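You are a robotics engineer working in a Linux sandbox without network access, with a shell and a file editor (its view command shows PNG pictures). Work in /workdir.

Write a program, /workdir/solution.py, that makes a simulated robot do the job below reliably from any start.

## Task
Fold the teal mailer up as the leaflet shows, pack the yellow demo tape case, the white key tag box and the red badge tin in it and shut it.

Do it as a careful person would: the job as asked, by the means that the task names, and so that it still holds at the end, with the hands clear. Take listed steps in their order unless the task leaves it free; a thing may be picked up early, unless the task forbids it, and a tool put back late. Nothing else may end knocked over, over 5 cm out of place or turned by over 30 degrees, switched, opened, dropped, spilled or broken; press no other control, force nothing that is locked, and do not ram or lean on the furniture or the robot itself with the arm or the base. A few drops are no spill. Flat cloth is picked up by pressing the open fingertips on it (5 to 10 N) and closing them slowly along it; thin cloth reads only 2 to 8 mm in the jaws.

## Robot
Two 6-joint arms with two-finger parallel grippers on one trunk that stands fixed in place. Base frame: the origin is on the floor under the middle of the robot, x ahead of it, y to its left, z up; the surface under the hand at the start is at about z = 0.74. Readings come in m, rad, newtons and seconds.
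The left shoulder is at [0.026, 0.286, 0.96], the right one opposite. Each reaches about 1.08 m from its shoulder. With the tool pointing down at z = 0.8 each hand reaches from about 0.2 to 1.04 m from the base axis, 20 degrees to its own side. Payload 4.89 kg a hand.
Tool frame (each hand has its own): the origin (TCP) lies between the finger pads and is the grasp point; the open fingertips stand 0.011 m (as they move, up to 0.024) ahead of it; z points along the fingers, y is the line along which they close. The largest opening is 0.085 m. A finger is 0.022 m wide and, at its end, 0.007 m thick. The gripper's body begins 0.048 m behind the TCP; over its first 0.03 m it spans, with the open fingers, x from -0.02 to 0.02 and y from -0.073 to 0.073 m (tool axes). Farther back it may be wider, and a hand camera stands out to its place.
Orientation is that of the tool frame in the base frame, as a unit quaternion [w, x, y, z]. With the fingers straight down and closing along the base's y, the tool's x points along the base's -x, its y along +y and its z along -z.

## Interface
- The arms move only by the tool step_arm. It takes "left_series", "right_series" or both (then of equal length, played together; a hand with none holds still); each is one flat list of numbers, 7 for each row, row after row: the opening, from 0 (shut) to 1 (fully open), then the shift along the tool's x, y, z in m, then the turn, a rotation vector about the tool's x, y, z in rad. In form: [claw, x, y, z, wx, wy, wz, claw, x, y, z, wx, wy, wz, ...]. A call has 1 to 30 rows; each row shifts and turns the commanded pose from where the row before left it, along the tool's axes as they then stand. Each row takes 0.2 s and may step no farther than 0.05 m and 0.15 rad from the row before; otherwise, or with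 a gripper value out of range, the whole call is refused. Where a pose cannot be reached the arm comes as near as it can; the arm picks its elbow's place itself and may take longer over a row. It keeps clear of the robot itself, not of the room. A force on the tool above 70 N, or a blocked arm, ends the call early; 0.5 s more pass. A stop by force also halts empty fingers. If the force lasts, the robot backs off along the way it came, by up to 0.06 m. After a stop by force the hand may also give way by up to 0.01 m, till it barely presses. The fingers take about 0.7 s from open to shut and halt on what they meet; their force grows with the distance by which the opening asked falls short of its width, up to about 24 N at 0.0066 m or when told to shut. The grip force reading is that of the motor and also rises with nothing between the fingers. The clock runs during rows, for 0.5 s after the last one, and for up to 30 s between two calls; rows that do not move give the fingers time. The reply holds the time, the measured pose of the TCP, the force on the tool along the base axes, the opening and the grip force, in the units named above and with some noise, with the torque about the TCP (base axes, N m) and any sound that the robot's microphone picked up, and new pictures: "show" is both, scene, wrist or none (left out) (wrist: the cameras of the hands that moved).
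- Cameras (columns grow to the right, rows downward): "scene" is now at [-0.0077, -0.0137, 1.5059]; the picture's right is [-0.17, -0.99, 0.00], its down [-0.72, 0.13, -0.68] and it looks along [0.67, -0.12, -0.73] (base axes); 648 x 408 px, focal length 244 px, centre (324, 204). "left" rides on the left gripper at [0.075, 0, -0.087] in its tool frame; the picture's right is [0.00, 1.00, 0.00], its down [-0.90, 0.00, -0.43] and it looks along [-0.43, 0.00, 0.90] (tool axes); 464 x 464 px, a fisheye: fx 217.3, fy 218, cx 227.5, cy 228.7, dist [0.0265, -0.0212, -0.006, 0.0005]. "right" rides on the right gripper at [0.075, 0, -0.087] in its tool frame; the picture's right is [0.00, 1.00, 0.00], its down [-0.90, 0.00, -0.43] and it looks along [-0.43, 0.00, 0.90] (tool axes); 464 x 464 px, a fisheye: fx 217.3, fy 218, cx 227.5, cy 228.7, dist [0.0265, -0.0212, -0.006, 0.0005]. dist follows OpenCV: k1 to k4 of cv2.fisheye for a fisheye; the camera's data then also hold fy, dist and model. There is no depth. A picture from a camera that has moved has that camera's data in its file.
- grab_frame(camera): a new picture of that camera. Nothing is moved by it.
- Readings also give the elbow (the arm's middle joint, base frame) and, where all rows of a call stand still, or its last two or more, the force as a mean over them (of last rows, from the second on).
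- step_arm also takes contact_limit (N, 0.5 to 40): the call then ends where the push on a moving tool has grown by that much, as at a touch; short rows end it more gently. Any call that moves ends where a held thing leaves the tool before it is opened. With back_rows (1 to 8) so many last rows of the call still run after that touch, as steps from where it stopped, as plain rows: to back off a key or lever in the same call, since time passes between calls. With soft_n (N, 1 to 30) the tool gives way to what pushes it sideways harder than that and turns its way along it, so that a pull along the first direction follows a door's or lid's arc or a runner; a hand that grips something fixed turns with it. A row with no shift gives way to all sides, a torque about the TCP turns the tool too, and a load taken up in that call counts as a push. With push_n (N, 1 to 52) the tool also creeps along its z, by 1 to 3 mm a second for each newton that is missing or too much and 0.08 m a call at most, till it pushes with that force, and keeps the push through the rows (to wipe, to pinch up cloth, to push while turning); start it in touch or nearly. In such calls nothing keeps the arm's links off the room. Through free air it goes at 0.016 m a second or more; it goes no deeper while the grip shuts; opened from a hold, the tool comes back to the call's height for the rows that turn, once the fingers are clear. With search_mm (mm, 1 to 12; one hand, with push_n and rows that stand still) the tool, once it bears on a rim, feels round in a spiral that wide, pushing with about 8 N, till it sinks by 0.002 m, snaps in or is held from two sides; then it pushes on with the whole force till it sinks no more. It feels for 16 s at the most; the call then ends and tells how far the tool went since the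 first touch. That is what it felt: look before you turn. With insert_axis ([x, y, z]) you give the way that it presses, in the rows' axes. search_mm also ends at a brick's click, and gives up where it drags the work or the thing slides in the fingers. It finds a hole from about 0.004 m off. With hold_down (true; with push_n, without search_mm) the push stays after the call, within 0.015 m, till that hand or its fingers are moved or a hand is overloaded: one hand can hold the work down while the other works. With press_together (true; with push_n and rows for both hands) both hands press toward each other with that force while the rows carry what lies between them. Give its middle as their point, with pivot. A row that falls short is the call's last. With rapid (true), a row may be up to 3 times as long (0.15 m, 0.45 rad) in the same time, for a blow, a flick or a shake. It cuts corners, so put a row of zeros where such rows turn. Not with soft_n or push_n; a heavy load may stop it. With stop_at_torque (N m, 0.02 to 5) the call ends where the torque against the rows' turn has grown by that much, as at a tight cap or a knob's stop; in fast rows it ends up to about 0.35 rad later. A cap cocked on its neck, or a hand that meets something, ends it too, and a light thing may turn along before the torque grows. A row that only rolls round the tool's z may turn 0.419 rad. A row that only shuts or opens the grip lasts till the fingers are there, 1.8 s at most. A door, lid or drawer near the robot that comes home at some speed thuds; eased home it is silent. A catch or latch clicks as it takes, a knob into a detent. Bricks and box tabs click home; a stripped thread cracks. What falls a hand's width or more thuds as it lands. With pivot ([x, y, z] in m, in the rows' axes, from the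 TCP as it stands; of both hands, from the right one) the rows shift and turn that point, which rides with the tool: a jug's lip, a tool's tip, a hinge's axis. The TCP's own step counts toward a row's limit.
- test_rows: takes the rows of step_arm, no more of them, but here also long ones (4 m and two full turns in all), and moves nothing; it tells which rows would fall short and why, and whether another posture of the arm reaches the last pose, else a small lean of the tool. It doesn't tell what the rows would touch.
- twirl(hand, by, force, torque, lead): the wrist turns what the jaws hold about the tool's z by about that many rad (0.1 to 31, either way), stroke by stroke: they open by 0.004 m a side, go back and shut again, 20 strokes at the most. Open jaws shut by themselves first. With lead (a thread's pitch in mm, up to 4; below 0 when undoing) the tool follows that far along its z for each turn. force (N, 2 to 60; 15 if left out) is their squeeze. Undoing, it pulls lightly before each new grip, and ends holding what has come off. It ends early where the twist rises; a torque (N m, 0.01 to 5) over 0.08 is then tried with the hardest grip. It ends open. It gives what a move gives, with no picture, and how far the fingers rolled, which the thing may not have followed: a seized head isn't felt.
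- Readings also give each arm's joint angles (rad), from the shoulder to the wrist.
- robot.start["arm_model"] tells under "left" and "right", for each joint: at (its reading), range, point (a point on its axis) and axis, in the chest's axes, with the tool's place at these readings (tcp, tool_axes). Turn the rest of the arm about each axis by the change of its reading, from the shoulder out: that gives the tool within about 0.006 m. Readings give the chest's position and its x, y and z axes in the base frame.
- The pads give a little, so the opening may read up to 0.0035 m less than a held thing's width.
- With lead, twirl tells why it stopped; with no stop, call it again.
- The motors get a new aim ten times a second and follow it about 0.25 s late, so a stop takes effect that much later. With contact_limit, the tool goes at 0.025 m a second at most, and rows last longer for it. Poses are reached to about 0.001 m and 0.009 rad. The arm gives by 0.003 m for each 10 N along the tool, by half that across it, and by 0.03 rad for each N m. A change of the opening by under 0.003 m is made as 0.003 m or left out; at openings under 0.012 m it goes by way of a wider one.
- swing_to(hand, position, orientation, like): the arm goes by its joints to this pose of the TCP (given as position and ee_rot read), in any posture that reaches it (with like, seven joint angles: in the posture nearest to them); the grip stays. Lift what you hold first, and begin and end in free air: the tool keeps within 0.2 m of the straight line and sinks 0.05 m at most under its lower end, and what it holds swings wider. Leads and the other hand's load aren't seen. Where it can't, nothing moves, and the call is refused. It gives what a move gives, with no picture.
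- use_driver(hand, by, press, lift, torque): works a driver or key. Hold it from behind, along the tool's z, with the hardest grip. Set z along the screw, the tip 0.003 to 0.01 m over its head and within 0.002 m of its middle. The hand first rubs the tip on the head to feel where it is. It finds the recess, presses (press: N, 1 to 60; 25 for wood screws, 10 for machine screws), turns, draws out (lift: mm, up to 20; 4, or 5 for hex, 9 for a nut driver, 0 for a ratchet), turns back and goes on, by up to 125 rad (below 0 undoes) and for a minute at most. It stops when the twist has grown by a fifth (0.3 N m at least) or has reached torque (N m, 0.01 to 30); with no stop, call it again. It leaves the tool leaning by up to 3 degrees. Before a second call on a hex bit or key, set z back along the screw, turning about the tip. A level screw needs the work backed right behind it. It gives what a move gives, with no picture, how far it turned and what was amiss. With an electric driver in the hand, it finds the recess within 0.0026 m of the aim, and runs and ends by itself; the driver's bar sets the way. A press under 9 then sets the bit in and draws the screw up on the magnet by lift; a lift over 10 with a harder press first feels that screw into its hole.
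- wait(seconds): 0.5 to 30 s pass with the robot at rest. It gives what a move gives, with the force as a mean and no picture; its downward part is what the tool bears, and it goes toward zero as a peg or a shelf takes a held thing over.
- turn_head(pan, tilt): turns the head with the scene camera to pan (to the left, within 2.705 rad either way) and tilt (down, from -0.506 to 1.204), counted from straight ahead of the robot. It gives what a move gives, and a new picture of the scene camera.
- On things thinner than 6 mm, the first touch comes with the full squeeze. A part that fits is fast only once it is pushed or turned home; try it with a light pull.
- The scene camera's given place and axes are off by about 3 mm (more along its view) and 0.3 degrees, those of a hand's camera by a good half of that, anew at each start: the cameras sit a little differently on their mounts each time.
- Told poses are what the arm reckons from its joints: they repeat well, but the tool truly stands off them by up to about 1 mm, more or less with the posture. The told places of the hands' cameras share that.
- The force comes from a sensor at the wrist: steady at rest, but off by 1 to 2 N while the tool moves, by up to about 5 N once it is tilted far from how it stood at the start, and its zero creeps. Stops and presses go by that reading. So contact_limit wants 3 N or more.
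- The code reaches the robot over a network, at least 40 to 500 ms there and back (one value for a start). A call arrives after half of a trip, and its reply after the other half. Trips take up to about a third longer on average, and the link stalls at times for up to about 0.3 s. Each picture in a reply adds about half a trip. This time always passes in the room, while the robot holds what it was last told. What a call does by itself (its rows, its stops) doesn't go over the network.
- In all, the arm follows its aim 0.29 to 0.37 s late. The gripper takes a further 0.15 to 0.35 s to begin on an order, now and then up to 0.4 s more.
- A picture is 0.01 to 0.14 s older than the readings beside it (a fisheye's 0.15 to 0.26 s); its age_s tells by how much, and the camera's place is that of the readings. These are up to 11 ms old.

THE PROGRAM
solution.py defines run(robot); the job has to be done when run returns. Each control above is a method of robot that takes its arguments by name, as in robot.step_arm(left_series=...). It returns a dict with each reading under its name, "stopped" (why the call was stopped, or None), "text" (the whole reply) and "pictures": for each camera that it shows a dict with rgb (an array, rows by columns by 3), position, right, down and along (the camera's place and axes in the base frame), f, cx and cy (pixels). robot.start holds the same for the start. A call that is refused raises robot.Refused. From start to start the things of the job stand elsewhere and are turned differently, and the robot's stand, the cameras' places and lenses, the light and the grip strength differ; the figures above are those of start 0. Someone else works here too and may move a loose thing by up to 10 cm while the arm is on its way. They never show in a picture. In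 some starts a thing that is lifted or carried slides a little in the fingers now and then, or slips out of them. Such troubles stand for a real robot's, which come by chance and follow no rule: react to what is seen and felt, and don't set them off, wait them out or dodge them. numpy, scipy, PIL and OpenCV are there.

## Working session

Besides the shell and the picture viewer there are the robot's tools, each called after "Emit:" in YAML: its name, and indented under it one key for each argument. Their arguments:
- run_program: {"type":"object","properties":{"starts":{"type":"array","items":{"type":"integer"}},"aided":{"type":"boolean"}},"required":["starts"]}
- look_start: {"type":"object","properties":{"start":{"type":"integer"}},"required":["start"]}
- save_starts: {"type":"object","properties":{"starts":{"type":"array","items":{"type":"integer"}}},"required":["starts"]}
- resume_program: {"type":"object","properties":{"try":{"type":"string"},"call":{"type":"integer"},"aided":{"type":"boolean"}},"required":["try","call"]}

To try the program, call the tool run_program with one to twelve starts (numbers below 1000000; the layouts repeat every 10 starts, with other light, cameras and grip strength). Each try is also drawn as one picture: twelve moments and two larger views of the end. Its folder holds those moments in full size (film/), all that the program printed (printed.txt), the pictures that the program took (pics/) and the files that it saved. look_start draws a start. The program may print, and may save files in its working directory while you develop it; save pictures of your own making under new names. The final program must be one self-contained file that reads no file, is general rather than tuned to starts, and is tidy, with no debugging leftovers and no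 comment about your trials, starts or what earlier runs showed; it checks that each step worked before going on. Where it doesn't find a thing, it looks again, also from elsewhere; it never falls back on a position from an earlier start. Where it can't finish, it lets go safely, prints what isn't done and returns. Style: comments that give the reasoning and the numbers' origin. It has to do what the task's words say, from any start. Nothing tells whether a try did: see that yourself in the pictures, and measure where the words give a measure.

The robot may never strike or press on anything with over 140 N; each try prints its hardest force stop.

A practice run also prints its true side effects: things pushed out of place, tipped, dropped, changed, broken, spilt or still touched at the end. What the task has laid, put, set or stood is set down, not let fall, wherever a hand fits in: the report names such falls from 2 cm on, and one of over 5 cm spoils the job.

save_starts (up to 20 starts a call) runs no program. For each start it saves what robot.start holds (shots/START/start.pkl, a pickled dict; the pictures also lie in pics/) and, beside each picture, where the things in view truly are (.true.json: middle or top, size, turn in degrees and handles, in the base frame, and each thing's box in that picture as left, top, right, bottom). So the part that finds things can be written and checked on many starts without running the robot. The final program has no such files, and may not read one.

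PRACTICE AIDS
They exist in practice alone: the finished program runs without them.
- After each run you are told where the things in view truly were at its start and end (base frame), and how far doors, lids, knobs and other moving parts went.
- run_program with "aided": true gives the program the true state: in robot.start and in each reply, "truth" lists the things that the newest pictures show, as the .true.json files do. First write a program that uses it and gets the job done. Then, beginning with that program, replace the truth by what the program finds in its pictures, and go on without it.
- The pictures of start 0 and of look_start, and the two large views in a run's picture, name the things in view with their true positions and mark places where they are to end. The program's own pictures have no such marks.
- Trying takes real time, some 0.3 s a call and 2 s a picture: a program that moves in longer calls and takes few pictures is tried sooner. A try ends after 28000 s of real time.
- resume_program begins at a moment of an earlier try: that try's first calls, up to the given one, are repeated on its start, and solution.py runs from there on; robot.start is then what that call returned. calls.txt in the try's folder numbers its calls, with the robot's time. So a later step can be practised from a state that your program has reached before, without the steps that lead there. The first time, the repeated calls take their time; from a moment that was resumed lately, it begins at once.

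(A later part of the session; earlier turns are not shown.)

Emit:
run_program:
  starts: [0]
  aided: true

```text
start 0: the program ran to its end; ended at 16 s after 17 calls; force stops 0; side effects: none; picture: runs/002_start0/film.png
truly, at the start (base frame, m): teal mailer middle [0.67, -0.254, 0.741], turned -77.0 degrees; yellow demo tape case middle [0.84, 0.075, 0.783], turned -90.0 degrees; teal mailer inside top [0.674, -0.253, 0.743], turned -77.0 degrees; white key tag box middle [0.648, 0.111, 0.757], turned -27.0 degrees; red badge tin middle [0.76, 0.075, 0.758], turned -90.0 degrees; order board middle [0.75, 0.075, 0.744], turned -90.0 degrees; teal mailer right front ear middle [0.605, -0.388, 0.741], turned to -0.0 degrees (shut 90.0, open 0.0); teal mailer right outer wall middle [0.699, -0.38, 0.741], turned to -0.0 degrees (shut 90.0, open 0.0); teal mailer left inner wall middle [0.624, -0.053, 0.741], turned to 0.0 degrees (shut 90.0, open 0.0); teal mailer front wall middle [0.578, -0.275, 0.741], turned to 0.0 degrees (shut 90.0, open 0.0); teal mailer right wall top middle [0.707, -0.418, 0.741], turned to 0.0 degrees (shut 90.0, open 0.0); teal mailer right inner wall middle [0.716, -0.455, 0.741], turned to 0.0 degrees (shut 90.0, open 0.0); teal mailer right back ear middle [0.787, -0.347, 0.741], turned to 0.0 degrees (shut 90.0, open 0.0); teal mailer left wall top middle [0.633, -0.09, 0.741], turned to 0.0 degrees (shut 90.0, open 0.0); teal mailer back wall middle [0.762, -0.233, 0.741], turned to -0.0 degrees (shut 90.0, open 0.0); yellow patch plug middle [0.862, 0.178, 0.754], turned -90.0 degrees
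truly, at the end (base frame, m): teal mailer middle [0.67, -0.254, 0.741], turned -77.0 degrees; yellow demo tape case middle [0.84, 0.075, 0.783], turned -90.0 degrees; teal mailer inside top [0.674, -0.253, 0.743], turned -77.0 degrees; white key tag box middle [0.648, 0.111, 0.757], turned -27.0 degrees; red badge tin middle [0.76, 0.075, 0.758], turned -90.0 degrees; teal mailer right wall top middle [0.707, -0.418, 0.741], turned to 0.0 degrees (shut 90.0, open 0.0); teal mailer right outer wall middle [0.699, -0.38, 0.741], turned to -0.0 degrees (shut 90.0, open 0.0); teal mailer right inner wall middle [0.716, -0.455, 0.741], turned to 0.0 degrees (shut 90.0, open 0.0); teal mailer right front ear middle [0.605, -0.388, 0.741], turned to -0.0 degrees (shut 90.0, open 0.0); teal mailer right back ear middle [0.787, -0.347, 0.741], turned to 0.0 degrees (shut 90.0, open 0.0); teal mailer front wall middle [0.578, -0.275, 0.741], turned to 0.0 degrees (shut 90.0, open 0.0); order board middle [0.75, 0.075, 0.744], turned -90.0 degrees; teal mailer back wall middle [0.762, -0.233, 0.741], turned to -0.0 degrees (shut 90.0, open 0.0); teal mailer right lid wing middle [0.877, -0.318, 0.741], turned to 0.0 degrees (shut 90.0, open 0.0); teal mailer left inner wall middle [0.624, -0.053, 0.741], turned to 0.0 degrees (shut 90.0, open 0.0); teal mailer lid middle [0.853, -0.213, 0.741], turned to -0.0 degrees (shut 90.0, open 0.0)
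truly, parts that move: teal mailer right front ear turns from 90 (shut) to 0 (open) degrees: -0 at the start, -0 to -0 on the way, -0 at the end; teal mailer right outer wall turns from 90 (shut) to 0 (open) degrees: -0 at the start, -0 to -0 on the way, -0 at the end; teal mailer left inner wall turns from 90 (shut) to 0 (open) degrees: 0 at the start, 0 to 0 on the way, 0 at the end; teal mailer front wall turns from 90 (shut) to 0 (open) degrees: 0 at the start, 0 to 0 on the way, 0 at the end; teal mailer right wall top turns from 90 (shut) to 0 (open) degrees: 0 at the start, 0 to 0 on the way, 0 at the end; teal mailer right inner wall turns from 90 (shut) to 0 (open) degrees: 0 at the start, 0 to 0 on the way, 0 at the end; teal mailer right back ear turns from 90 (shut) to 0 (open) degrees: 0 at the start, 0 to 0 on the way, 0 at the end; teal mailer left wall top turns from 90 (shut) to 0 (open) degrees: 0 at the start, 0 to 0 on the way, 0 at the end
 'pivot': [0.691, -0.345, 0.741], 'now': -0.0, 'shut_open': [90.0, 0.0]}
{'name': 'teal mailer lid', 'centre': [0.853, -0.213, 0.741], 'moves': 'turns', 'axis': [0.22, -0.98, 0.0], 'pivot': [0.797, -0.225, 0.741], 'now': -0.0, 'shut_open': [90.0, 0.0]}
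{'name': 'teal mailer left wall top', 'centre': [0.633, -0.09, 0.741], 'moves': 'turns', 'axis': [0.98, 0.22, 0.0], 'pivot': [0.634, -0.094, 0.741], 'now': 0.0, 'shut_open': [90.0, 0.0]}
{'name': 'teal mailer left front ear', 'centre': [0.553, -0.161, 0.741], 'handles': [[0.553, -0.14, 0.741]], 'moves': 'turns', 'axis': [0.98, 0.22, 0.0], 'pivot': [0.557, -0.188, 0.741], 'now': -0.0, 'shut_open': [90.0, 0.0]}
{'name': 'teal mailer right front ear', 'centre': [0.605, -0.388, 0.741], 'handles': [[0.613, -0.407, 0.741]], 'moves': 'turns', 'axis': [-0.98, -0.22, 0.0], 'pivot': [0.597, -0.363, 0.741], 'now': -0.0, 'shut_open': [90.0, 0.0]}
{'name': 'teal mailer right wall top', 'centre': [0.707, -0.418, 0.741], 'moves': 'turns', 'axis': [-0.98, -0.22, 0.0], 'pivot': [0.706, -0.414, 0.741], 'now': 0.0, 'shut_open': [90.0, 0.0]}
{'name': 'teal mailer left lid wing', 'centre': [0.829, -0.107, 0.741], 'handles': [[0.834, -0.077, 0.741]], 'moves': 'turns', 'axis': [0.98, 0.22, 0.0], 'pivot': [0.833, -0.133, 0.741], 'now': 0.0, 'shut_open': [90.0, 0.0]}
{'name': 'teal mailer tuck flap', 'centre': [0.94, -0.193, 0.741], 'handles': [[0.963, -0.187, 0.741]], 'moves': 'turns', 'axis': [0.22, -0.98, 0.0], 'pivot': [0.909, -0.2, 0.741], 'now': -0.0, 'shut_open': [90.0, 0.0]}
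{'name': 'teal mailer right lid wing', 'centre': [0.877, -0.318, 0.741], 'handles': [[0.894, -0.343, 0.741]], 'moves': 'turns', 'axis': [-0.98, -0.22, 0.0], 'pivot': [0.869, -0.293, 0.741], 'now': 0.0, 'shut_open': [90.0, 0.0]}
{'name': 'mailer leaflet', 'centre': [1.15, -0.247, 0.873], 'size': [0.42, 0.193, 0.265], 'yaw': -83.0, 'tilt': 0, 'foot_top_z': [0.74, 1.005]}
{'name': 'order board', 'centre': [0.75, 0.075, 0.744], 'size': [0.14, 0.26, 0.009], 'yaw': -90.0, 'tilt': 0, 'foot_top_z': [0.74, 0.749]}
{'name': 'teal mailer left inner wall', 'centre': [0.624, -0.053, 0.741], 'handles': [[0.618, -0.027, 0.741]], 'moves': 'turns', 'axis': [0.98, 0.22, 0.0], 'pivot': [0.632, -0.087, 0.741], 'now': 0.0, 'shut_open': [90.0, 0.0]}
{'name': 'teal mailer right inner wall', 'centre': [0.716, -0.455, 0.741], 'handles': [[0.722, -0.482, 0.741]], 'moves': 'turns', 'axis': [-0.98, -0.22, 0.0], 'pivot': [0.708, -0.421, 0.741], 'now': 0.0, 'shut_open': [90.0, 0.0]}
```

```bash
cd /workdir; ls runs/002_start0 runs/002_start0/*/; head -c 1500 runs/002_start0/printed.txt; grep -v "^\[{" runs/002_start0/printed.txt | cut -c1-330 | tail -62; cat runs/002_start0/calls.txt | cut -c1-200
```

```text
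runs/002_start0:
calls.txt
film
film.png
pics
printed.txt
solution.py

runs/002_start0/film/:
00_0s.png
01_0s.png
02_5s.png
03_5s.png
04_5s.png
05_11s.png
06_11s.png
07_15s.png
08_15s.png
09_15s.png
10_16s.png
11_16s.png

runs/002_start0/pics/:
000_left.json
000_left.png
000_right.json
000_right.png
000_scene.json
000_scene.png
002_right.json
002_right.png
004_right.json
004_right.png
007_right.json
007_right.png
009_right.json
009_right.png
011_right.json
011_right.png
014_right.json
014_right.png
016_right.json
016_right.png
018_right.json
018_right.png
019_scene.json
019_scene.png
/workdir/runs/002_start0 ['.link', 'solution.py', 'printed.txt', 'pics']
[{'name': 'teal mailer', 'centre': [0.67, -0.254, 0.741], 'size': [0.186, 0.118, 0.003], 'yaw': -77.0, 'tilt': 0, 'foot_top_z': [0.74, 0.743]}, {'name': 'yellow demo tape case', 'centre': [0.84, 0.075, 0.783], 'size': [0.109, 0.017, 0.069], 'yaw': -90.0, 'tilt': 0, 'foot_top_z': [0.749, 0.818]}, {'name': 'teal mailer inside', 'top': [0.674, -0.253, 0.743], 'size': [0.142, 0.091], 'yaw': -77.0}, {'name': 'white key tag box', 'centre': [0.648, 0.111, 0.757], 'size': [0.074, 0.04, 0.017], 'yaw': -27.0, 'tilt': 0, 'foot_top_z': [0.749, 0.766]}, {'name': 'red badge tin', 'centre': [0.76, 0.075, 0.758], 'size': [0.054, 0.054, 0.018], 'yaw': -90.0, 'tilt': 0, 'foot_top_z': [0.749, 0.767]}, {'name': 'order board', 'centre': [0.75, 0.075, 0.744], 'size': [0.14, 0.26, 0.009], 'yaw': -90.0, 'tilt': 0, 'foot_top_z': [0.74, 0.749]}, {'name': 'teal mailer right front ear', 'centre': [0.605, -0.388, 0.741], 'handles': [[0.613, -0.407, 0.741]], 'moves': 'turns', 'axis': [-0.98, -0.22, 0.0], 'pivot': [0.597, -0.363, 0.741], 'now': -0.0, 'shut_open': [90.0, 0.0]}, {'name': 'teal mailer right outer wall', 'centre': [0.699, -0.38, 0.741],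 'moves': 'turns', 'axis': [-0.98, -0.22, 0.0], 'pivot': [0.691, -0.345, 0.741], 'now': -0.0, 'shut_open': [90.0, 0.0]}, {'name': 'teal mailer left inner wall', 'centre': [0.624, -0.053, 0.741], 'handles': [[0.618, -0.027, 0.741]], 'moves': 'turns', 'axis': [0.98, 0.22, 0.0], 'pivot': [0.63/workdir/runs/002_start0 ['.link', 'solution.py', 'printed.txt', 'pics']
right [ 0.7  -0.24  0.95] [0.6999, -0.2396, 0.95] None
taken
dict_keys(['stopped', 'text', 'taken', 'truth', 'pictures'])
right [ 0.7  -0.24  0.86] [0.7003, -0.2398, 0.8596] None
right [ 0.88 -0.2   0.86] [0.8325, -0.2105, 0.8596] None
right [ 0.9  -0.19  0.93] [0.9003, -0.1902, 0.9309] None
right [ 0.96 -0.19  0.9 ] [0.9591, -0.1897, 0.9001] None
right [ 0.62 -0.25  0.82] [0.6209, -0.2513, 0.8188] None
right [ 0.74 -0.42  0.82] [0.7403, -0.4198, 0.8203] None
right [ 0.7  -0.42  1.  ] [0.6997, -0.4186, 1.0001] None
{'name': 'teal mailer', 'centre': [0.67, -0.254, 0.741], 'size': [0.186, 0.118, 0.003], 'yaw': -77.0, 'tilt': 0, 'foot_top_z': [0.74, 0.743]}
{'name': 'yellow demo tape case', 'centre': [0.84, 0.075, 0.783], 'size': [0.109, 0.017, 0.069], 'yaw': -90.0, 'tilt': 0, 'foot_top_z': [0.749, 0.818]}
{'name': 'teal mailer inside', 'top': [0.674, -0.253, 0.743], 'size': [0.142, 0.091], 'yaw': -77.0}
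{'name': 'white key tag box', 'centre': [0.648, 0.111, 0.757], 'size': [0.074, 0.04, 0.017], 'yaw': -27.0, 'tilt': 0, 'foot_top_z': [0.749, 0.766]}
{'name': 'red badge tin', 'centre': [0.76, 0.075, 0.758], 'size': [0.054, 0.054, 0.018], 'yaw': -90.0, 'tilt': 0, 'foot_top_z': [0.749, 0.767]}
{'name': 'teal mailer back wall', 'centre': [0.762, -0.233, 0.741], 'moves': 'turns', 'axis': [0.22, -0.98, 0.0], 'pivot': [0.728, -0.241, 0.741], 'now': -0.0, 'shut_open': [90.0, 0.0]}
{'name': 'teal mailer left back ear', 'centre': [0.735, -0.12, 0.741], 'handles': [[0.727, -0.101, 0.741]], 'moves': 'turns', 'axis': [0.98, 0.22, 0.0], 'pivot': [0.743, -0.145, 0.741], 'now': 0.0, 'shut_open': [90.0, 0.0]}
{'name': 'teal mailer left outer wall', 'centre': [0.641, -0.128, 0.741], 'moves': 'turns', 'axis': [0.98, 0.22, 0.0], 'pivot': [0.649, -0.163, 0.741], 'now': -0.0, 'shut_open': [90.0, 0.0]}
{'name': 'teal mailer front wall', 'centre': [0.578, -0.275, 0.741], 'moves': 'turns', 'axis': [-0.22, 0.98, 0.0], 'pivot': [0.613, -0.267, 0.741], 'now': 0.0, 'shut_open': [90.0, 0.0]}
{'name': 'teal mailer right back ear', 'centre': [0.787, -0.347, 0.741], 'handles': [[0.787, -0.368, 0.741]], 'moves': 'turns', 'axis': [-0.98, -0.22, 0.0], 'pivot': [0.783, -0.321, 0.741], 'now': 0.0, 'shut_open': [90.0, 0.0]}
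{'name': 'teal mailer right outer wall', 'centre': [0.699, -0.38, 0.741], 'moves': 'turns', 'axis': [-0.98, -0.22, 0.0], 'pivot': [0.691, -0.345, 0.741], 'now': -0.0, 'shut_open': [90.0, 0.0]}
{'name': 'teal mailer lid', 'centre': [0.853, -0.213, 0.741], 'moves': 'turns', 'axis': [0.22, -0.98, 0.0], 'pivot': [0.797, -0.225, 0.741], 'now': -0.0, 'shut_open': [90.0, 0.0]}
{'name': 'teal mailer left wall top', 'centre': [0.633, -0.09, 0.741], 'moves': 'turns', 'axis': [0.98, 0.22, 0.0], 'pivot': [0.634, -0.094, 0.741], 'now': 0.0, 'shut_open': [90.0, 0.0]}
{'name': 'teal mailer left front ear', 'centre': [0.553, -0.161, 0.741], 'handles': [[0.553, -0.14, 0.741]], 'moves': 'turns', 'axis': [0.98, 0.22, 0.0], 'pivot': [0.557, -0.188, 0.741], 'now': -0.0, 'shut_open': [90.0, 0.0]}
{'name': 'teal mailer right front ear', 'centre': [0.605, -0.388, 0.741], 'handles': [[0.613, -0.407, 0.741]], 'moves': 'turns', 'axis': [-0.98, -0.22, 0.0], 'pivot': [0.597, -0.363, 0.741], 'now': -0.0, 'shut_open': [90.0, 0.0]}
{'name': 'teal mailer right wall top', 'centre': [0.707, -0.418, 0.741], 'moves': 'turns', 'axis': [-0.98, -0.22, 0.0], 'pivot': [0.706, -0.414, 0.741], 'now': 0.0, 'shut_open': [90.0, 0.0]}
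{'name': 'teal mailer left lid wing', 'centre': [0.829, -0.107, 0.741], 'handles': [[0.834, -0.077, 0.741]], 'moves': 'turns', 'axis': [0.98, 0.22, 0.0], 'pivot': [0.833, -0.133, 0.741], 'now': 0.0, 'shut_open': [90.0, 0.0]}
{'name': 'teal mailer tuck flap', 'centre': [0.94, -0.193, 0.741], 'handles': [[0.963, -0.187, 0.741]], 'moves': 'turns', 'axis': [0.22, -0.98, 0.0], 'pivot': [0.909, -0.2, 0.741], 'now': -0.0, 'shut_open': [90.0, 0.0]}
{'name': 'teal mailer right lid wing', 'centre': [0.877, -0.318, 0.741], 'handles': [[0.894, -0.343, 0.741]], 'moves': 'turns', 'axis': [-0.98, -0.22, 0.0], 'pivot': [0.869, -0.293, 0.741], 'now': 0.0, 'shut_open': [90.0, 0.0]}
{'name': 'mailer leaflet', 'centre': [1.15, -0.247, 0.873], 'size': [0.42, 0.193, 0.265], 'yaw': -83.0, 'tilt': 0, 'foot_top_z': [0.74, 1.005]}
{'name': 'order board', 'centre': [0.75, 0.075, 0.744], 'size': [0.14, 0.26, 0.009], 'yaw': -90.0, 'tilt': 0, 'foot_top_z': [0.74, 0.749]}
{'name': 'teal mailer left inner wall', 'centre': [0.624, -0.053, 0.741], 'handles': [[0.618, -0.027, 0.741]], 'moves': 'turns', 'axis': [0.98, 0.22, 0.0], 'pivot': [0.632, -0.087, 0.741], 'now': 0.0, 'shut_open': [90.0, 0.0]}
{'name': 'teal mailer right inner wall', 'centre': [0.716, -0.455, 0.741], 'handles': [[0.722, -0.482, 0.741]], 'moves': 'turns', 'axis': [-0.98, -0.22, 0.0], 'pivot': [0.708, -0.421, 0.741], 'now': 0.0, 'shut_open': [90.0, 0.0]}
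1 1.5 s step_arm
2 1.6 s grab_frame
3 3.2 s step_arm
4 3.3 s grab_frame
5 5.0 s step_arm
6 5.1 s grab_frame
7 7.5 s step_arm
8 7.6 s grab_frame
9 8.7 s step_arm
10 8.8 s grab_frame
11 11.4 s step_arm
12 11.5 s grab_frame
13 13.2 s step_arm
14 13.3 s grab_frame
15 15.2 s step_arm
16 15.3 s grab_frame
17 15.4 s grab_frame
```

```bash
cd /workdir; mkdir -p tools; cat > tools/vw.py <<'EOF'
import numpy as np, cv2, json, sys
def load(path):
    c=json.load(open(path.replace('.png','.json')))
    c={k:(np.array(v) if isinstance(v,list) else v) for k,v in c.items()}
    c['rgb']=cv2.imread(path)[:,:,::-1].copy()
    return c
def project(c,P):
    d=P-c['position']
    x,y,z=d@c['right'],d@c['down'],d@c['along']
    if c.get('model')=='fisheye':
        r=np.hypot(x,y); th=np.arctan2(r,z); k=c['dist']
        td=th*(1+k[0]*th**2+k[1]*th**4+k[2]*th**6+k[3]*th**8)
        s=td/np.maximum(r,1e-9)
        return np.stack([c['cx']+c['f']*s*x,c['cy']+c['fy']*s*y],-1)
    return np.stack([c['cx']+c['f']*x/z,c['cy']+c['f']*y/z],-1)
def plane(c,O,U,V,ur,vr,res):
    u=np.arange(ur[0],ur[1],res);v=np.arange(vr[1],vr[0],-res)
    P=O+u[None,:,None]*U+v[:,None,None]*V
    px=project(c,P).astype(np.float32)
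    return cv2.remap(c['rgb'],px[...,0],px[...,1],cv2.INTER_CUBIC)
def pin(c,fov=90,n=900,d=None):
    a=c['along'] if d is None else d/np.linalg.norm(d)
    r=c['right']-a*(a@c['right']); r/=np.linalg.norm(r); dn=np.cross(a,r)
    t=np.tan(np.radians(fov/2))
    return plane(c,c['position']+a,r,-dn,(-t,t),(-t,t),2*t/n)
def save(p,im): cv2.imwrite(p,np.ascontiguousarray(im[:,:,::-1]))
EOF
python3 -c "
import sys; sys.path.insert(0,'tools')
from vw import *
c=load('runs/002_start0/pics/011_right.png')
im=pin(c,100,1100,np.array([1.15,-0.247,0.873])-c['position'])
save('pics/leaf.png',im[::-1,::-1])
"
```

```text
(no output)
```

View /workdir/pics/leaf.png

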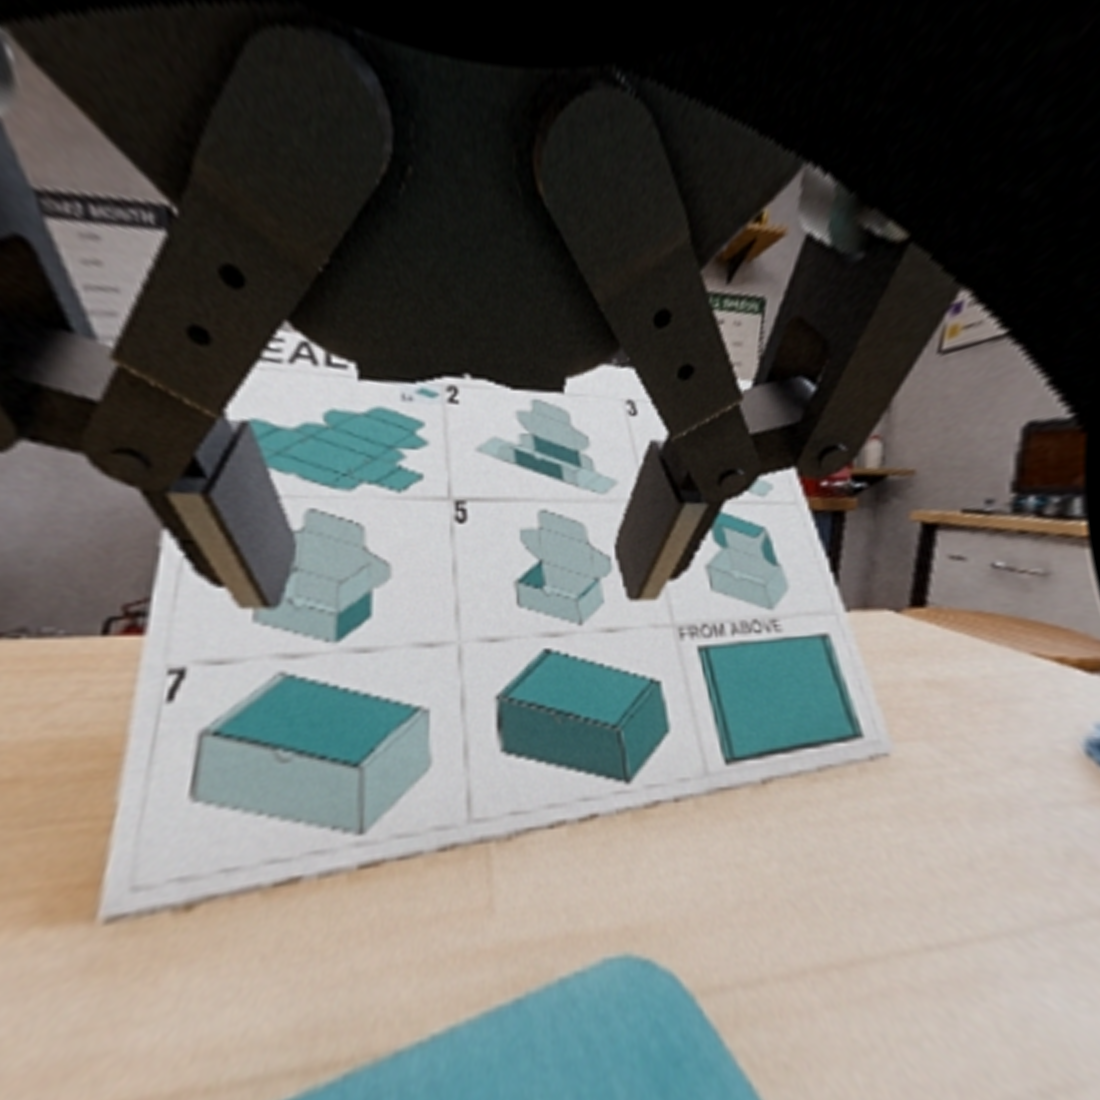

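```bash
cd /workdir; python3 -c "
import sys; sys.path.insert(0,'tools')
from vw import *
a=np.radians(13)
O=np.array([0.670,-0.254,0.743]);V=np.array([np.cos(a),np.sin(a),0]);U=np.array([np.sin(a),-np.cos(a),0])
def grid(im,ur,vr,res):
    im=im.copy()
    for u in np.arange(-0.3,0.31,0.05):
        x=int((u-ur[0])/res); cv2.line(im,(x,0),(x,15),(255,0,0),1); cv2.putText(im,'%d'%round(u*1000),(x+2,25),0,0.4,(255,0,0))
    for v in np.arange(-0.3,0.41,0.05):
        y=int((vr[1]-v)/res); cv2.line(im,(0,y),(15,y),(255,0,0),1); cv2.putText(im,'%d'%round(v*1000),(16,y+4),0,0.4,(255,0,0))
    return im
c=load('runs/002_start0/pics/004_right.png')
save('pics/o1.png',grid(plane(c,O,U,V,(-0.27,0.27),(-0.16,0.34),0.0004),(-0.27,0.27),(-0.16,0.34),0.0004))
c=load('runs/002_start0/pics/007_right.png')
save('pics/o2.png',grid(plane(c,O,U,V,(-0.2,0.2),(-0.02,0.34),0.0004),(-0.2,0.2),(-0.02,0.34),0.0004))
"
```

```text
(no output)
```

View /workdir/pics/o1.png

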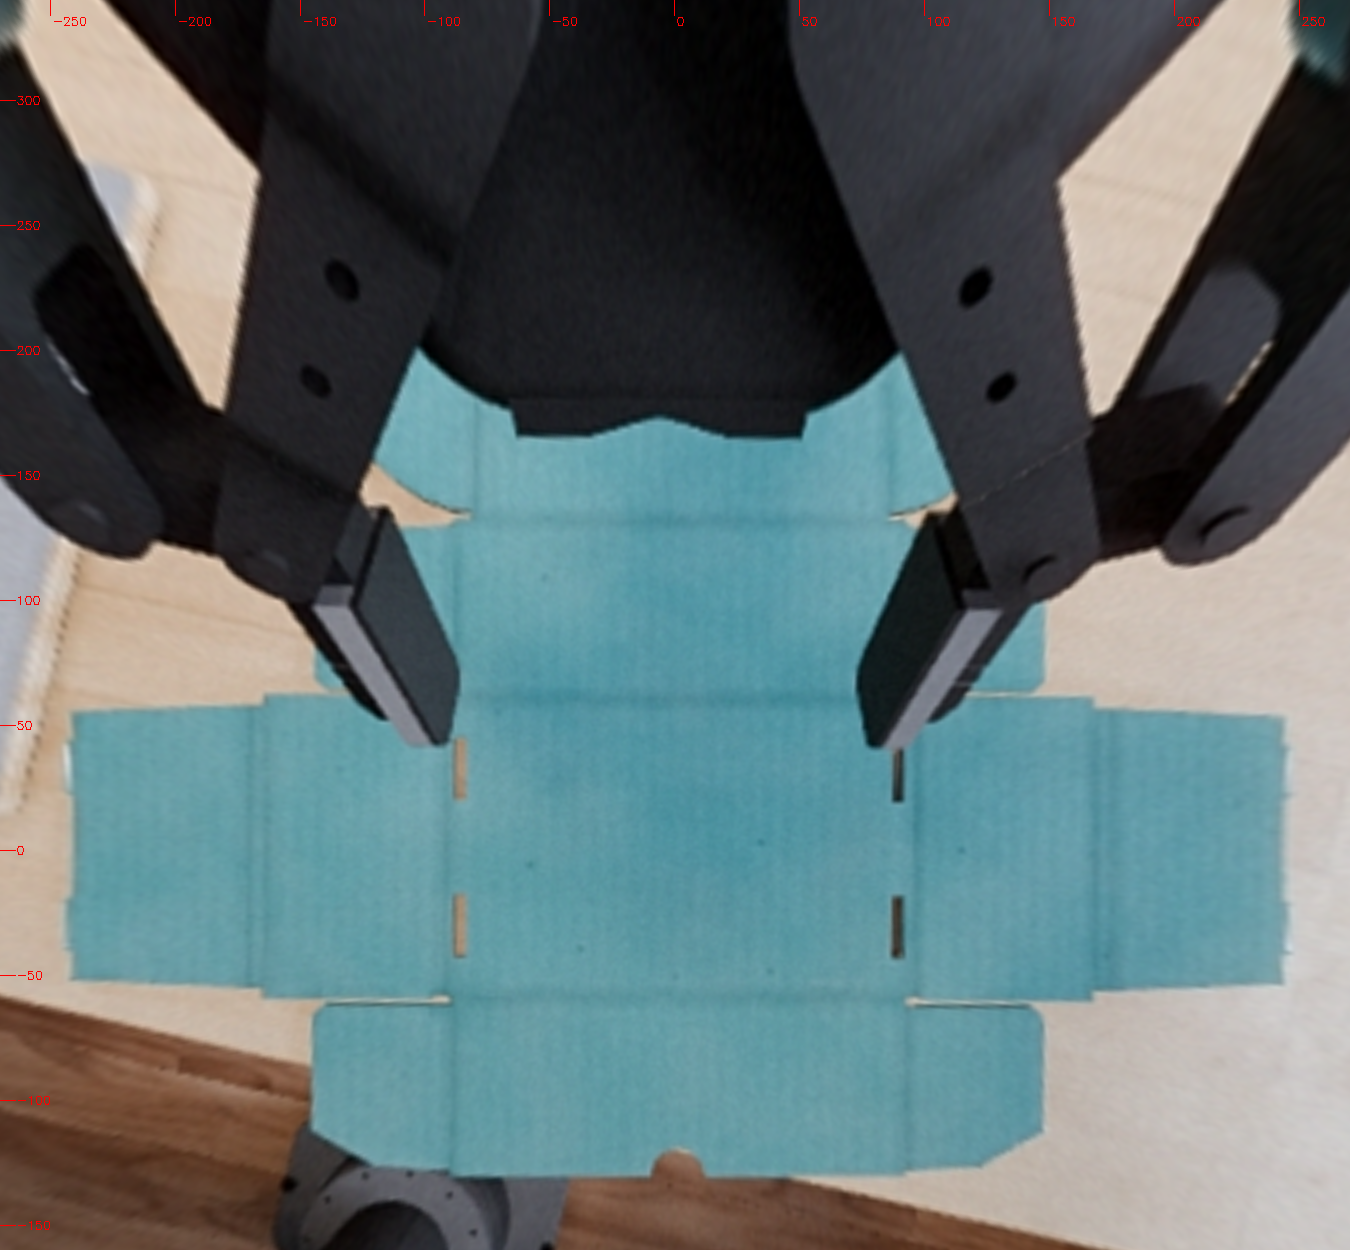

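View /workdir/pics/o2.png

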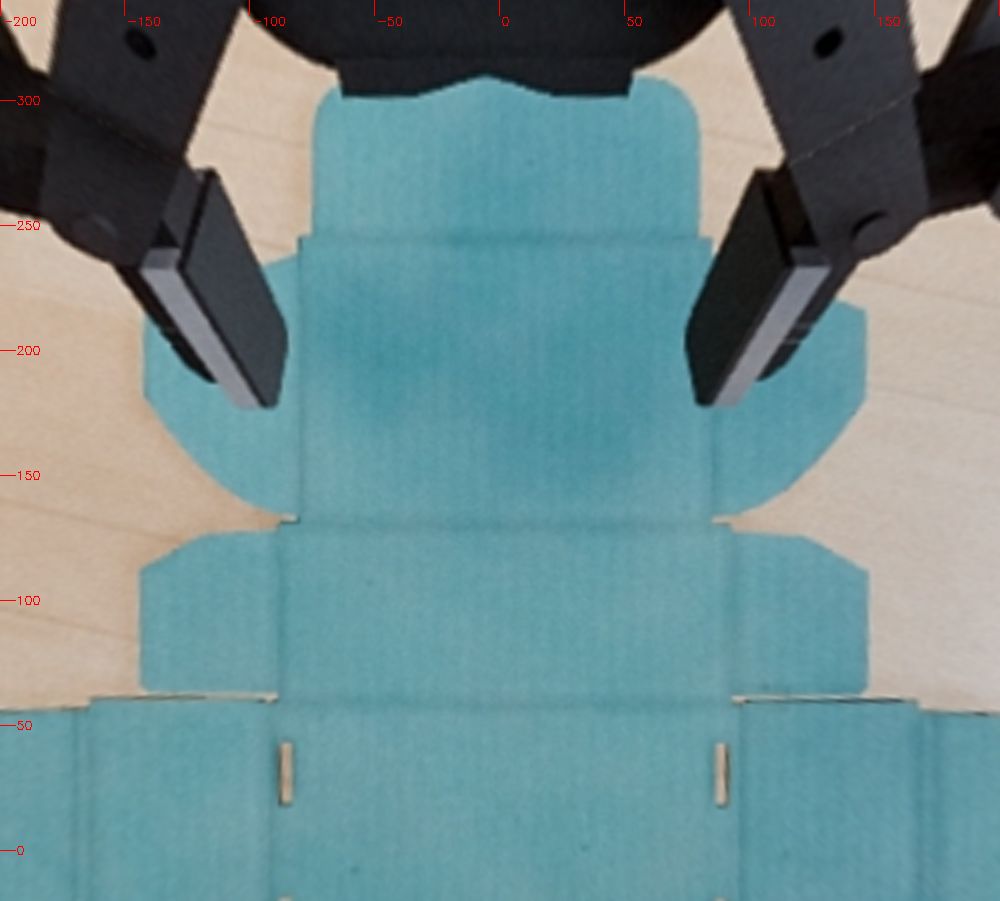

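```bash
cd /workdir
cat > lib.py <<'EOF'
import numpy as np, pickle, os
from scipy.spatial.transform import Rotation as Rot
np.set_printoptions(precision=1,suppress=True,linewidth=200)
A=np.array
def R_of(q): return Rot.from_quat([q[1],q[2],q[3],q[0]]).as_matrix()
def q_of(R):
    q=Rot.from_matrix(R).as_quat(); return [float(q[3]),float(q[0]),float(q[1]),float(q[2])]
def rot(ax,a): return Rot.from_euler(ax,a,degrees=True).as_matrix()
def unit(v): v=A(v,float); return v/np.linalg.norm(v)
def tipz(g):
    """fingertip ahead of TCP (mm) at opening g (0..1)"""
    y=-5.7+42.7*g
    return 11+np.sqrt(57.5**2-y*y)-44
def ori(cam=-90,lean=0,to=0):
    """fingers down, camera on the side of azimuth cam (deg from +u), body leaned by lean toward azimuth to"""
    x=A([np.cos(np.radians(cam)),np.sin(np.radians(cam)),0]);z=A([0,0,-1.])
    R=np.stack([x,np.cross(z,x),z],1)
    ax=A([-np.sin(np.radians(to)),np.cos(np.radians(to)),0])
    return Rot.from_rotvec(ax*np.radians(lean)).as_matrix()@R
SHORT={'teal mailer ':'','right ':'R','left ':'L','front ':'F','back ':'B','outer wall':'out','inner wall':'in','wall top':'top','lid wing':'wing','tuck flap':'flap'}
class Rig:
    def __init__(s,robot):
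        s.r=robot; s.last=robot.start; s.cmd={}; s.g={}; s.T={}; s.n=0
        for h in ('left','right'):
            s.sync(h); s.g[h]=min(1,max(0,s.last[h+'_finger_gap']/0.085))
            if s.g[h]<0.02: s.g[h]=0
        s.O=np.zeros(3); s.B=np.eye(3)
        s.take(robot.start)
    def take(s,r):
        for t in r.get('truth',[]) or []: s.T[t['name']]=t
    def sync(s,h):
        s.cmd[h]=(A(s.last[h+'_position']),R_of(s.last[h+'_ee_rot']))
    def frame(s,c,yaw):
        s.O=A([c[0],c[1],0.74]); s.B=rot('z',yaw)
    def frame_truth(s):
        t=s.T['teal mailer']; 
        ax=s.T.get('teal mailer front wall')
        s.frame(t['centre'],t['yaw'])
    def W(s,p,R,g):
        """tip (mm, box frame) -> TCP pose in base"""
        Rw=s.B@R
        return s.O+s.B@A(p,float)/1000-Rw[:,2]*tipz(g)/1000,Rw
    def tip(s,h,cmd=False):
        p,R=s.cmd[h] if cmd else (A(s.last[h+'_position']),R_of(s.last[h+'_ee_rot']))
        return s.B.T@((p-s.O)*1000+R[:,2]*tipz(s.g[h]))
    def Rb(s,h): return s.B.T@s.cmd[h][1]
    def F(s,h): return s.B.T@A(s.last[h+'_contact_force'])
    def rows(s,h,wps,step,turn):
        p0,R0=s.cmd[h]; g0=s.g[h]; out=[]
        for wp in wps:
            p,R=wp[0],wp[1]; g=wp[2] if len(wp)>2 else g0
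            p,R=s.W(p,R,g)
            rv=Rot.from_matrix(R0.T@R).as_rotvec()
            n=int(max(1,np.ceil(np.linalg.norm(p-p0)/(step/1000)-1e-6),np.ceil(np.linalg.norm(rv)/turn)))
            for i in range(1,n+1):
                out.append((p0+(p-p0)*i/n,R0@Rot.from_rotvec(rv*i/n).as_matrix(),g))
            p0,R0,g0=p,R,g
        return out
    def series(s,h,poses):
        p0,R0=s.cmd[h]; out=[]
        for p,R,g in poses:
            out+=[g,*(R0.T@(p-p0)),*Rot.from_matrix(R0.T@R).as_rotvec()]
            p0,R0=p,R
        return [float(x) for x in out]
    def go(s,left=None,right=None,step=45,turn=0.14,still=0,quiet=False,**kw):
        P={h:s.rows(h,w,step,turn) for h,w in (('left',left),('right',right)) if w}
        n=max(len(v) for v in P.values())+still
        for h in P: P[h]+=[P[h][-1]]*(n-len(P[h]))
        for i in range(0,n,30):
            a={h+'_series':s.series(h,P[h][i:i+30]) for h in P}
            s.last=s.r.step_arm(**a,**kw); s.take(s.last); s.n+=1
            for h in P:
                p,R,g=P[h][i:i+30][-1]; s.cmd[h]=(p,R); s.g[h]=g
            short='short' in s.last['text'] or 'reach' in s.last['text']
            if s.last['stopped'] or short or 'push_n' in kw:
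                for h in P: s.sync(h)
            if s.last['stopped'] or short: break
        if not quiet:
            print('#%d'%s.n,' | '.join('%s tip %s cmd %s F %s gap %.1f'%(h[0],s.tip(h),s.tip(h,1),s.F(h),s.last[h+'_finger_gap']*1000) for h in P),s.extra())
        return s.last
    def extra(s):
        return ' ; '.join(l for l in s.last['text'].split('\n') if not l.startswith(('left_','right_','clock','chest','head pan')))
    def look(s,cams=('scene',),tag=''):
        seen={}
        for c in cams:
            r=s.r.grab_frame(camera=c); s.take(r); s.n+=1
            for t in r.get('truth',[]) or []: seen[t['name']]=t
        o=[]
        for n,t in sorted(seen.items()):
            if 'now' in t:
                for k,v in SHORT.items(): n=n.replace(k,v)
                o.append('%s %.0f'%(n,t['now']))
        m=seen.get('teal mailer')
        if m: o.append('box %s yaw %s tilt %s'%(s.B.T@(A(m['centre'])-s.O)*1000,m['yaw'],m['tilt']))
        print('   #%d'%s.n,tag,', '.join(o))
        return r
    def hold(s,h,n=10):
        s.last=s.r.step_arm(**{h+'_series':[s.g[h],0,0,0,0,0,0]*6},push_n=n,hold_down=True); s.n+=1; s.sync(h)
        print('#%d hold'%s.n,h,s.tip(h),s.F(h),s.extra())
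EOF
cat > solution.py <<'EOF'
import sys; sys.path.insert(0,'/workdir')
from lib import *
def run(robot):
    g=Rig(robot); g.frame_truth()
    # leaflet from the far side of the hand
    g.go(right=[((0,150,260),ori(-90),0)])
    g.go(right=[((40,260,200),ori(-90,70,-90),0)])
    g.look(['right'])
    g.go(right=[((0,150,260),ori(-90),0)])
    Rr=ori(0)
    g.go(right=[((270,0,100),Rr,0),((270,0,10),Rr,0)])
    g.go(right=[((270,0,-5),Rr,0)],step=2,contact_limit=3); print(g.last['text'])
    g.go(right=[(g.tip('right',1),Rr,0)],still=3)
    for z in (2,1,0,-1,-2,-2,-2,2):
        g.go(right=[((270,0,z),Rr,0)],still=3)
    Rl=ori(180,15,180)
    g.go(left=[((-40,0,200),Rl,0),((-40,0,10),Rl,0)])
    g.go(left=[((-40,0,0),Rl,0)],step=2,contact_limit=3)
    g.hold('left',12)
    g.look(['scene','left'])
    for u in (258,256,255,254,253):
        g.go(right=[((u,0,0.5),Rr,0)],still=2)
    for u in (252,251,250):
        g.go(right=[((u,0,0.5),Rr,0)],still=2)
    g.look(['right'])
    for a in (5,10,20,30):
        r=250-11-171
        g.go(right=[((171+11+r*np.cos(np.radians(a)),0,0.5+r*np.sin(np.radians(a))),Rr,0)],step=3,still=2)
        g.look(['right'])
    g.go(right=[((270,0,40),Rr,0)],step=5,still=2)
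    g.look(['right','scene'])
EOF
```

```text
(no output)
```

Emit:
run_program:
  starts: [0]
  aided: true

```text
start 0: the program ran to its end; ended at 54 s after 40 calls; force stops 0; side effects: tape mailer is still touched; picture: runs/003_start0/film.png
truly, at the start (base frame, m): teal mailer middle [0.67, -0.254, 0.741], turned -77.0 degrees; yellow demo tape case middle [0.84, 0.075, 0.783], turned -90.0 degrees; teal mailer inside top [0.674, -0.253, 0.743], turned -77.0 degrees; white key tag box middle [0.648, 0.111, 0.757], turned -27.0 degrees; red badge tin middle [0.76, 0.075, 0.758], turned -90.0 degrees; order board middle [0.75, 0.075, 0.744], turned -90.0 degrees; teal mailer right front ear middle [0.605, -0.388, 0.741], turned to -0.0 degrees (shut 90.0, open 0.0); teal mailer right outer wall middle [0.699, -0.38, 0.741], turned to -0.0 degrees (shut 90.0, open 0.0); teal mailer left inner wall middle [0.624, -0.053, 0.741], turned to 0.0 degrees (shut 90.0, open 0.0); teal mailer front wall middle [0.578, -0.275, 0.741], turned to 0.0 degrees (shut 90.0, open 0.0); teal mailer right wall top middle [0.707, -0.418, 0.741], turned to 0.0 degrees (shut 90.0, open 0.0); teal mailer right inner wall middle [0.716, -0.455, 0.741], turned to 0.0 degrees (shut 90.0, open 0.0); teal mailer right back ear middle [0.787, -0.347, 0.741], turned to 0.0 degrees (shut 90.0, open 0.0); teal mailer left wall top middle [0.633, -0.09, 0.741], turned to 0.0 degrees (shut 90.0, open 0.0); teal mailer back wall middle [0.762, -0.233, 0.741], turned to -0.0 degrees (shut 90.0, open 0.0); yellow patch plug middle [0.862, 0.178, 0.754], turned -90.0 degrees
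truly, at the end (base frame, m): teal mailer middle [0.671, -0.253, 0.741], turned -77.0 degrees; teal mailer inside top [0.675, -0.252, 0.743], turned -77.0 degrees; red badge tin middle [0.76, 0.075, 0.758], turned -90.0 degrees; teal mailer left outer wall middle [0.642, -0.127, 0.742], turned to 0.0 degrees (shut 90.0, open 0.0); teal mailer right inner wall middle [0.716, -0.454, 0.742], turned to -0.0 degrees (shut 90.0, open 0.0); teal mailer front wall middle [0.579, -0.274, 0.742], turned to 0.1 degrees (shut 90.0, open 0.0); teal mailer back wall middle [0.763, -0.232, 0.741], turned to 0.0 degrees (shut 90.0, open 0.0); teal mailer left front ear middle [0.554, -0.16, 0.742], turned to 0.0 degrees (shut 90.0, open 0.0); teal mailer left back ear middle [0.736, -0.119, 0.742], turned to 0.0 degrees (shut 90.0, open 0.0); teal mailer left wall top middle [0.634, -0.089, 0.742], turned to -0.0 degrees (shut 90.0, open 0.0); teal mailer right outer wall middle [0.699, -0.379, 0.742], turned to 0.1 degrees (shut 90.0, open 0.0); teal mailer left inner wall middle [0.625, -0.052, 0.742], turned to -0.0 degrees (shut 90.0, open 0.0); teal mailer right front ear middle [0.606, -0.387, 0.742], turned to -0.0 degrees (shut 90.0, open 0.0); teal mailer right back ear middle [0.787, -0.346, 0.742], turned to 0.0 degrees (shut 90.0, open 0.0); teal mailer lid middle [0.854, -0.212, 0.742], turned to -0.0 degrees (shut 90.0, open 0.0); teal mailer left lid wing middle [0.83, -0.106, 0.741], turned to 0.0 degrees (shut 90.0, open 0.0)
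truly, parts that move: teal mailer right front ear turns from 90 (shut) to 0 (open) degrees: -0 at the start, -0 to -0 on the way, -0 at the end; teal mailer right outer wall turns from 90 (shut) to 0 (open) degrees: -0 at the start, -0 to 2.3 on the way, 0.1 at the end; teal mailer left inner wall turns from 90 (shut) to 0 (open) degrees: 0 at the start, 0 to 0 on the way, -0 at the end; teal mailer front wall turns from 90 (shut) to 0 (open) degrees: 0 at the start, 0 to 0.1 on the way, 0.1 at the end; teal mailer right wall top turns from 90 (shut) to 0 (open) degrees: 0 at the start, 0 to 0 on the way, -0 at the end; teal mailer right inner wall turns from 90 (shut) to 0 (open) degrees: 0 at the start, 0 to 13 on the way, -0 at the end; teal mailer right back ear turns from 90 (shut) to 0 (open) degrees: 0 at the start, 0 to 0 on the way, 0 at the end; teal mailer left wall top turns from 90 (shut) to 0 (open) degrees: 0 at the start, 0 to 0 on the way, -0 at the end
   0.7] cmd [255.    0.    0.5] F [0.7 0.4 0.6] gap 0.0 right joints allow a turn about the tool's z of: [5.061, -0.873]
#24 r tip [253.9   0.1   0.6] cmd [254.    0.    0.5] F [1.2 0.  1.9] gap 0.0 right joints allow a turn about the tool's z of: [5.061, -0.873]
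#25 r tip [252.9   0.4   0.6] cmd [253.   -0.    0.5] F [ 0.7 -0.2  0.4] gap 0.0 right joints allow a turn about the tool's z of: [5.061, -0.873]
#26 r tip [252.    0.6   0.5] cmd [252.   -0.    0.5] F [1.1 0.5 0.3] gap 0.0 right joints allow a turn about the tool's z of: [5.061, -0.873]
#27 r tip [252.    0.6   0.3] cmd [251.    0.    0.5] F [ 3.3 -0.5  1.2] gap 0.0 right joints allow a turn about the tool's z of: [5.061, -0.873]
#28 r tip [252.    0.6   1. ] cmd [250.   -0.    0.5] F [6.5 0.7 0.2] gap 0.0 right joints allow a turn about the tool's z of: [5.061, -0.873]
   #29  Bwall 0, Fwall 0, LBear 0, LFear 0, Lin -0, Lwing 0, Lout 0, Ltop -0, lid -0, RBear 0, RFear -0, Rin -0, Rout 0, box [1.2 0.7 1. ] yaw -77.0 tilt 0
#30 r tip [251.8   0.5   6.7] cmd [249.7   0.    6.4] F [ 5.8  0.1 -0.2] gap 0.0 right joints allow a turn about the tool's z of: [5.061, -0.873]
   #31  Bwall 0, Fwall 0, LBear 0, LFear 0, Lin -0, Lwing 0, Lout 0, Ltop -0, lid -0, RBear 0, RFear -0, Rin 1, Rout 2, box [1.2 0.7 1. ] yaw -77.0 tilt 0
#32 r tip [251.6   0.1  12.2] cmd [249.    0.   12.3] F [5.4 0.8 0.1] gap 0.0 right joints allow a turn about the tool's z of: [5.061, -0.873]
   #33  Bwall 0, Fwall 0, LBear 0, LFear 0, Lin -0, Lwing 0, Lout 0, Ltop -0, lid -0, RBear 0, RFear -0, Rin 2, Rout 2, box [1.2 0.7 1. ] yaw -77.0 tilt 0
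#34 r tip [248.    0.6  24.7] cmd [245.9   0.   23.8] F [6.5 0.1 0.3] gap 0.0 right joints allow a turn about the tool's z of: [5.061, -0.873]
   #35  Bwall 0, Fwall 0, LBear 0, LFear 0, Lin -0, Lwing 0, Lout 0, Ltop -0, lid 0, RBear 0, RFear -0, Rin 8, Rout 1, box [0.2 1.  1. ] yaw -77.0 tilt 0
#36 r tip [242.7   0.4  35.6] cmd [240.9   0.   34.5] F [ 6.1 -0.1  1. ] gap 0.0 right joints allow a turn about the tool's z of: [5.061, -0.873]
   #37  Bwall 0, Fwall 0, LBear 0, LFear 0, Lin -0, Lwing 0, Lout 0, Ltop -0, lid 0, RBear 0, RFear -0, Rin 13, Rout 1, box [-0.7  1.2  1. ] yaw -77.0 tilt 0
#38 r tip [269.9   0.1  40. ] cmd [270.   0.  40.] F [-0.4  0.3  0. ] gap 0.0 right joints allow a turn about the tool's z of: [5.061, -0.873]
   #40  Bwall 0, Fwall 0, LBear 0, LFear 0, Lin -0, Lwing 0, Lout 0, Ltop -0, lid -0, RBear 0, RFear -0, Rin -0, Rout 0, box [-0.7  1.2  1. ] yaw -77.0 tilt 0
```

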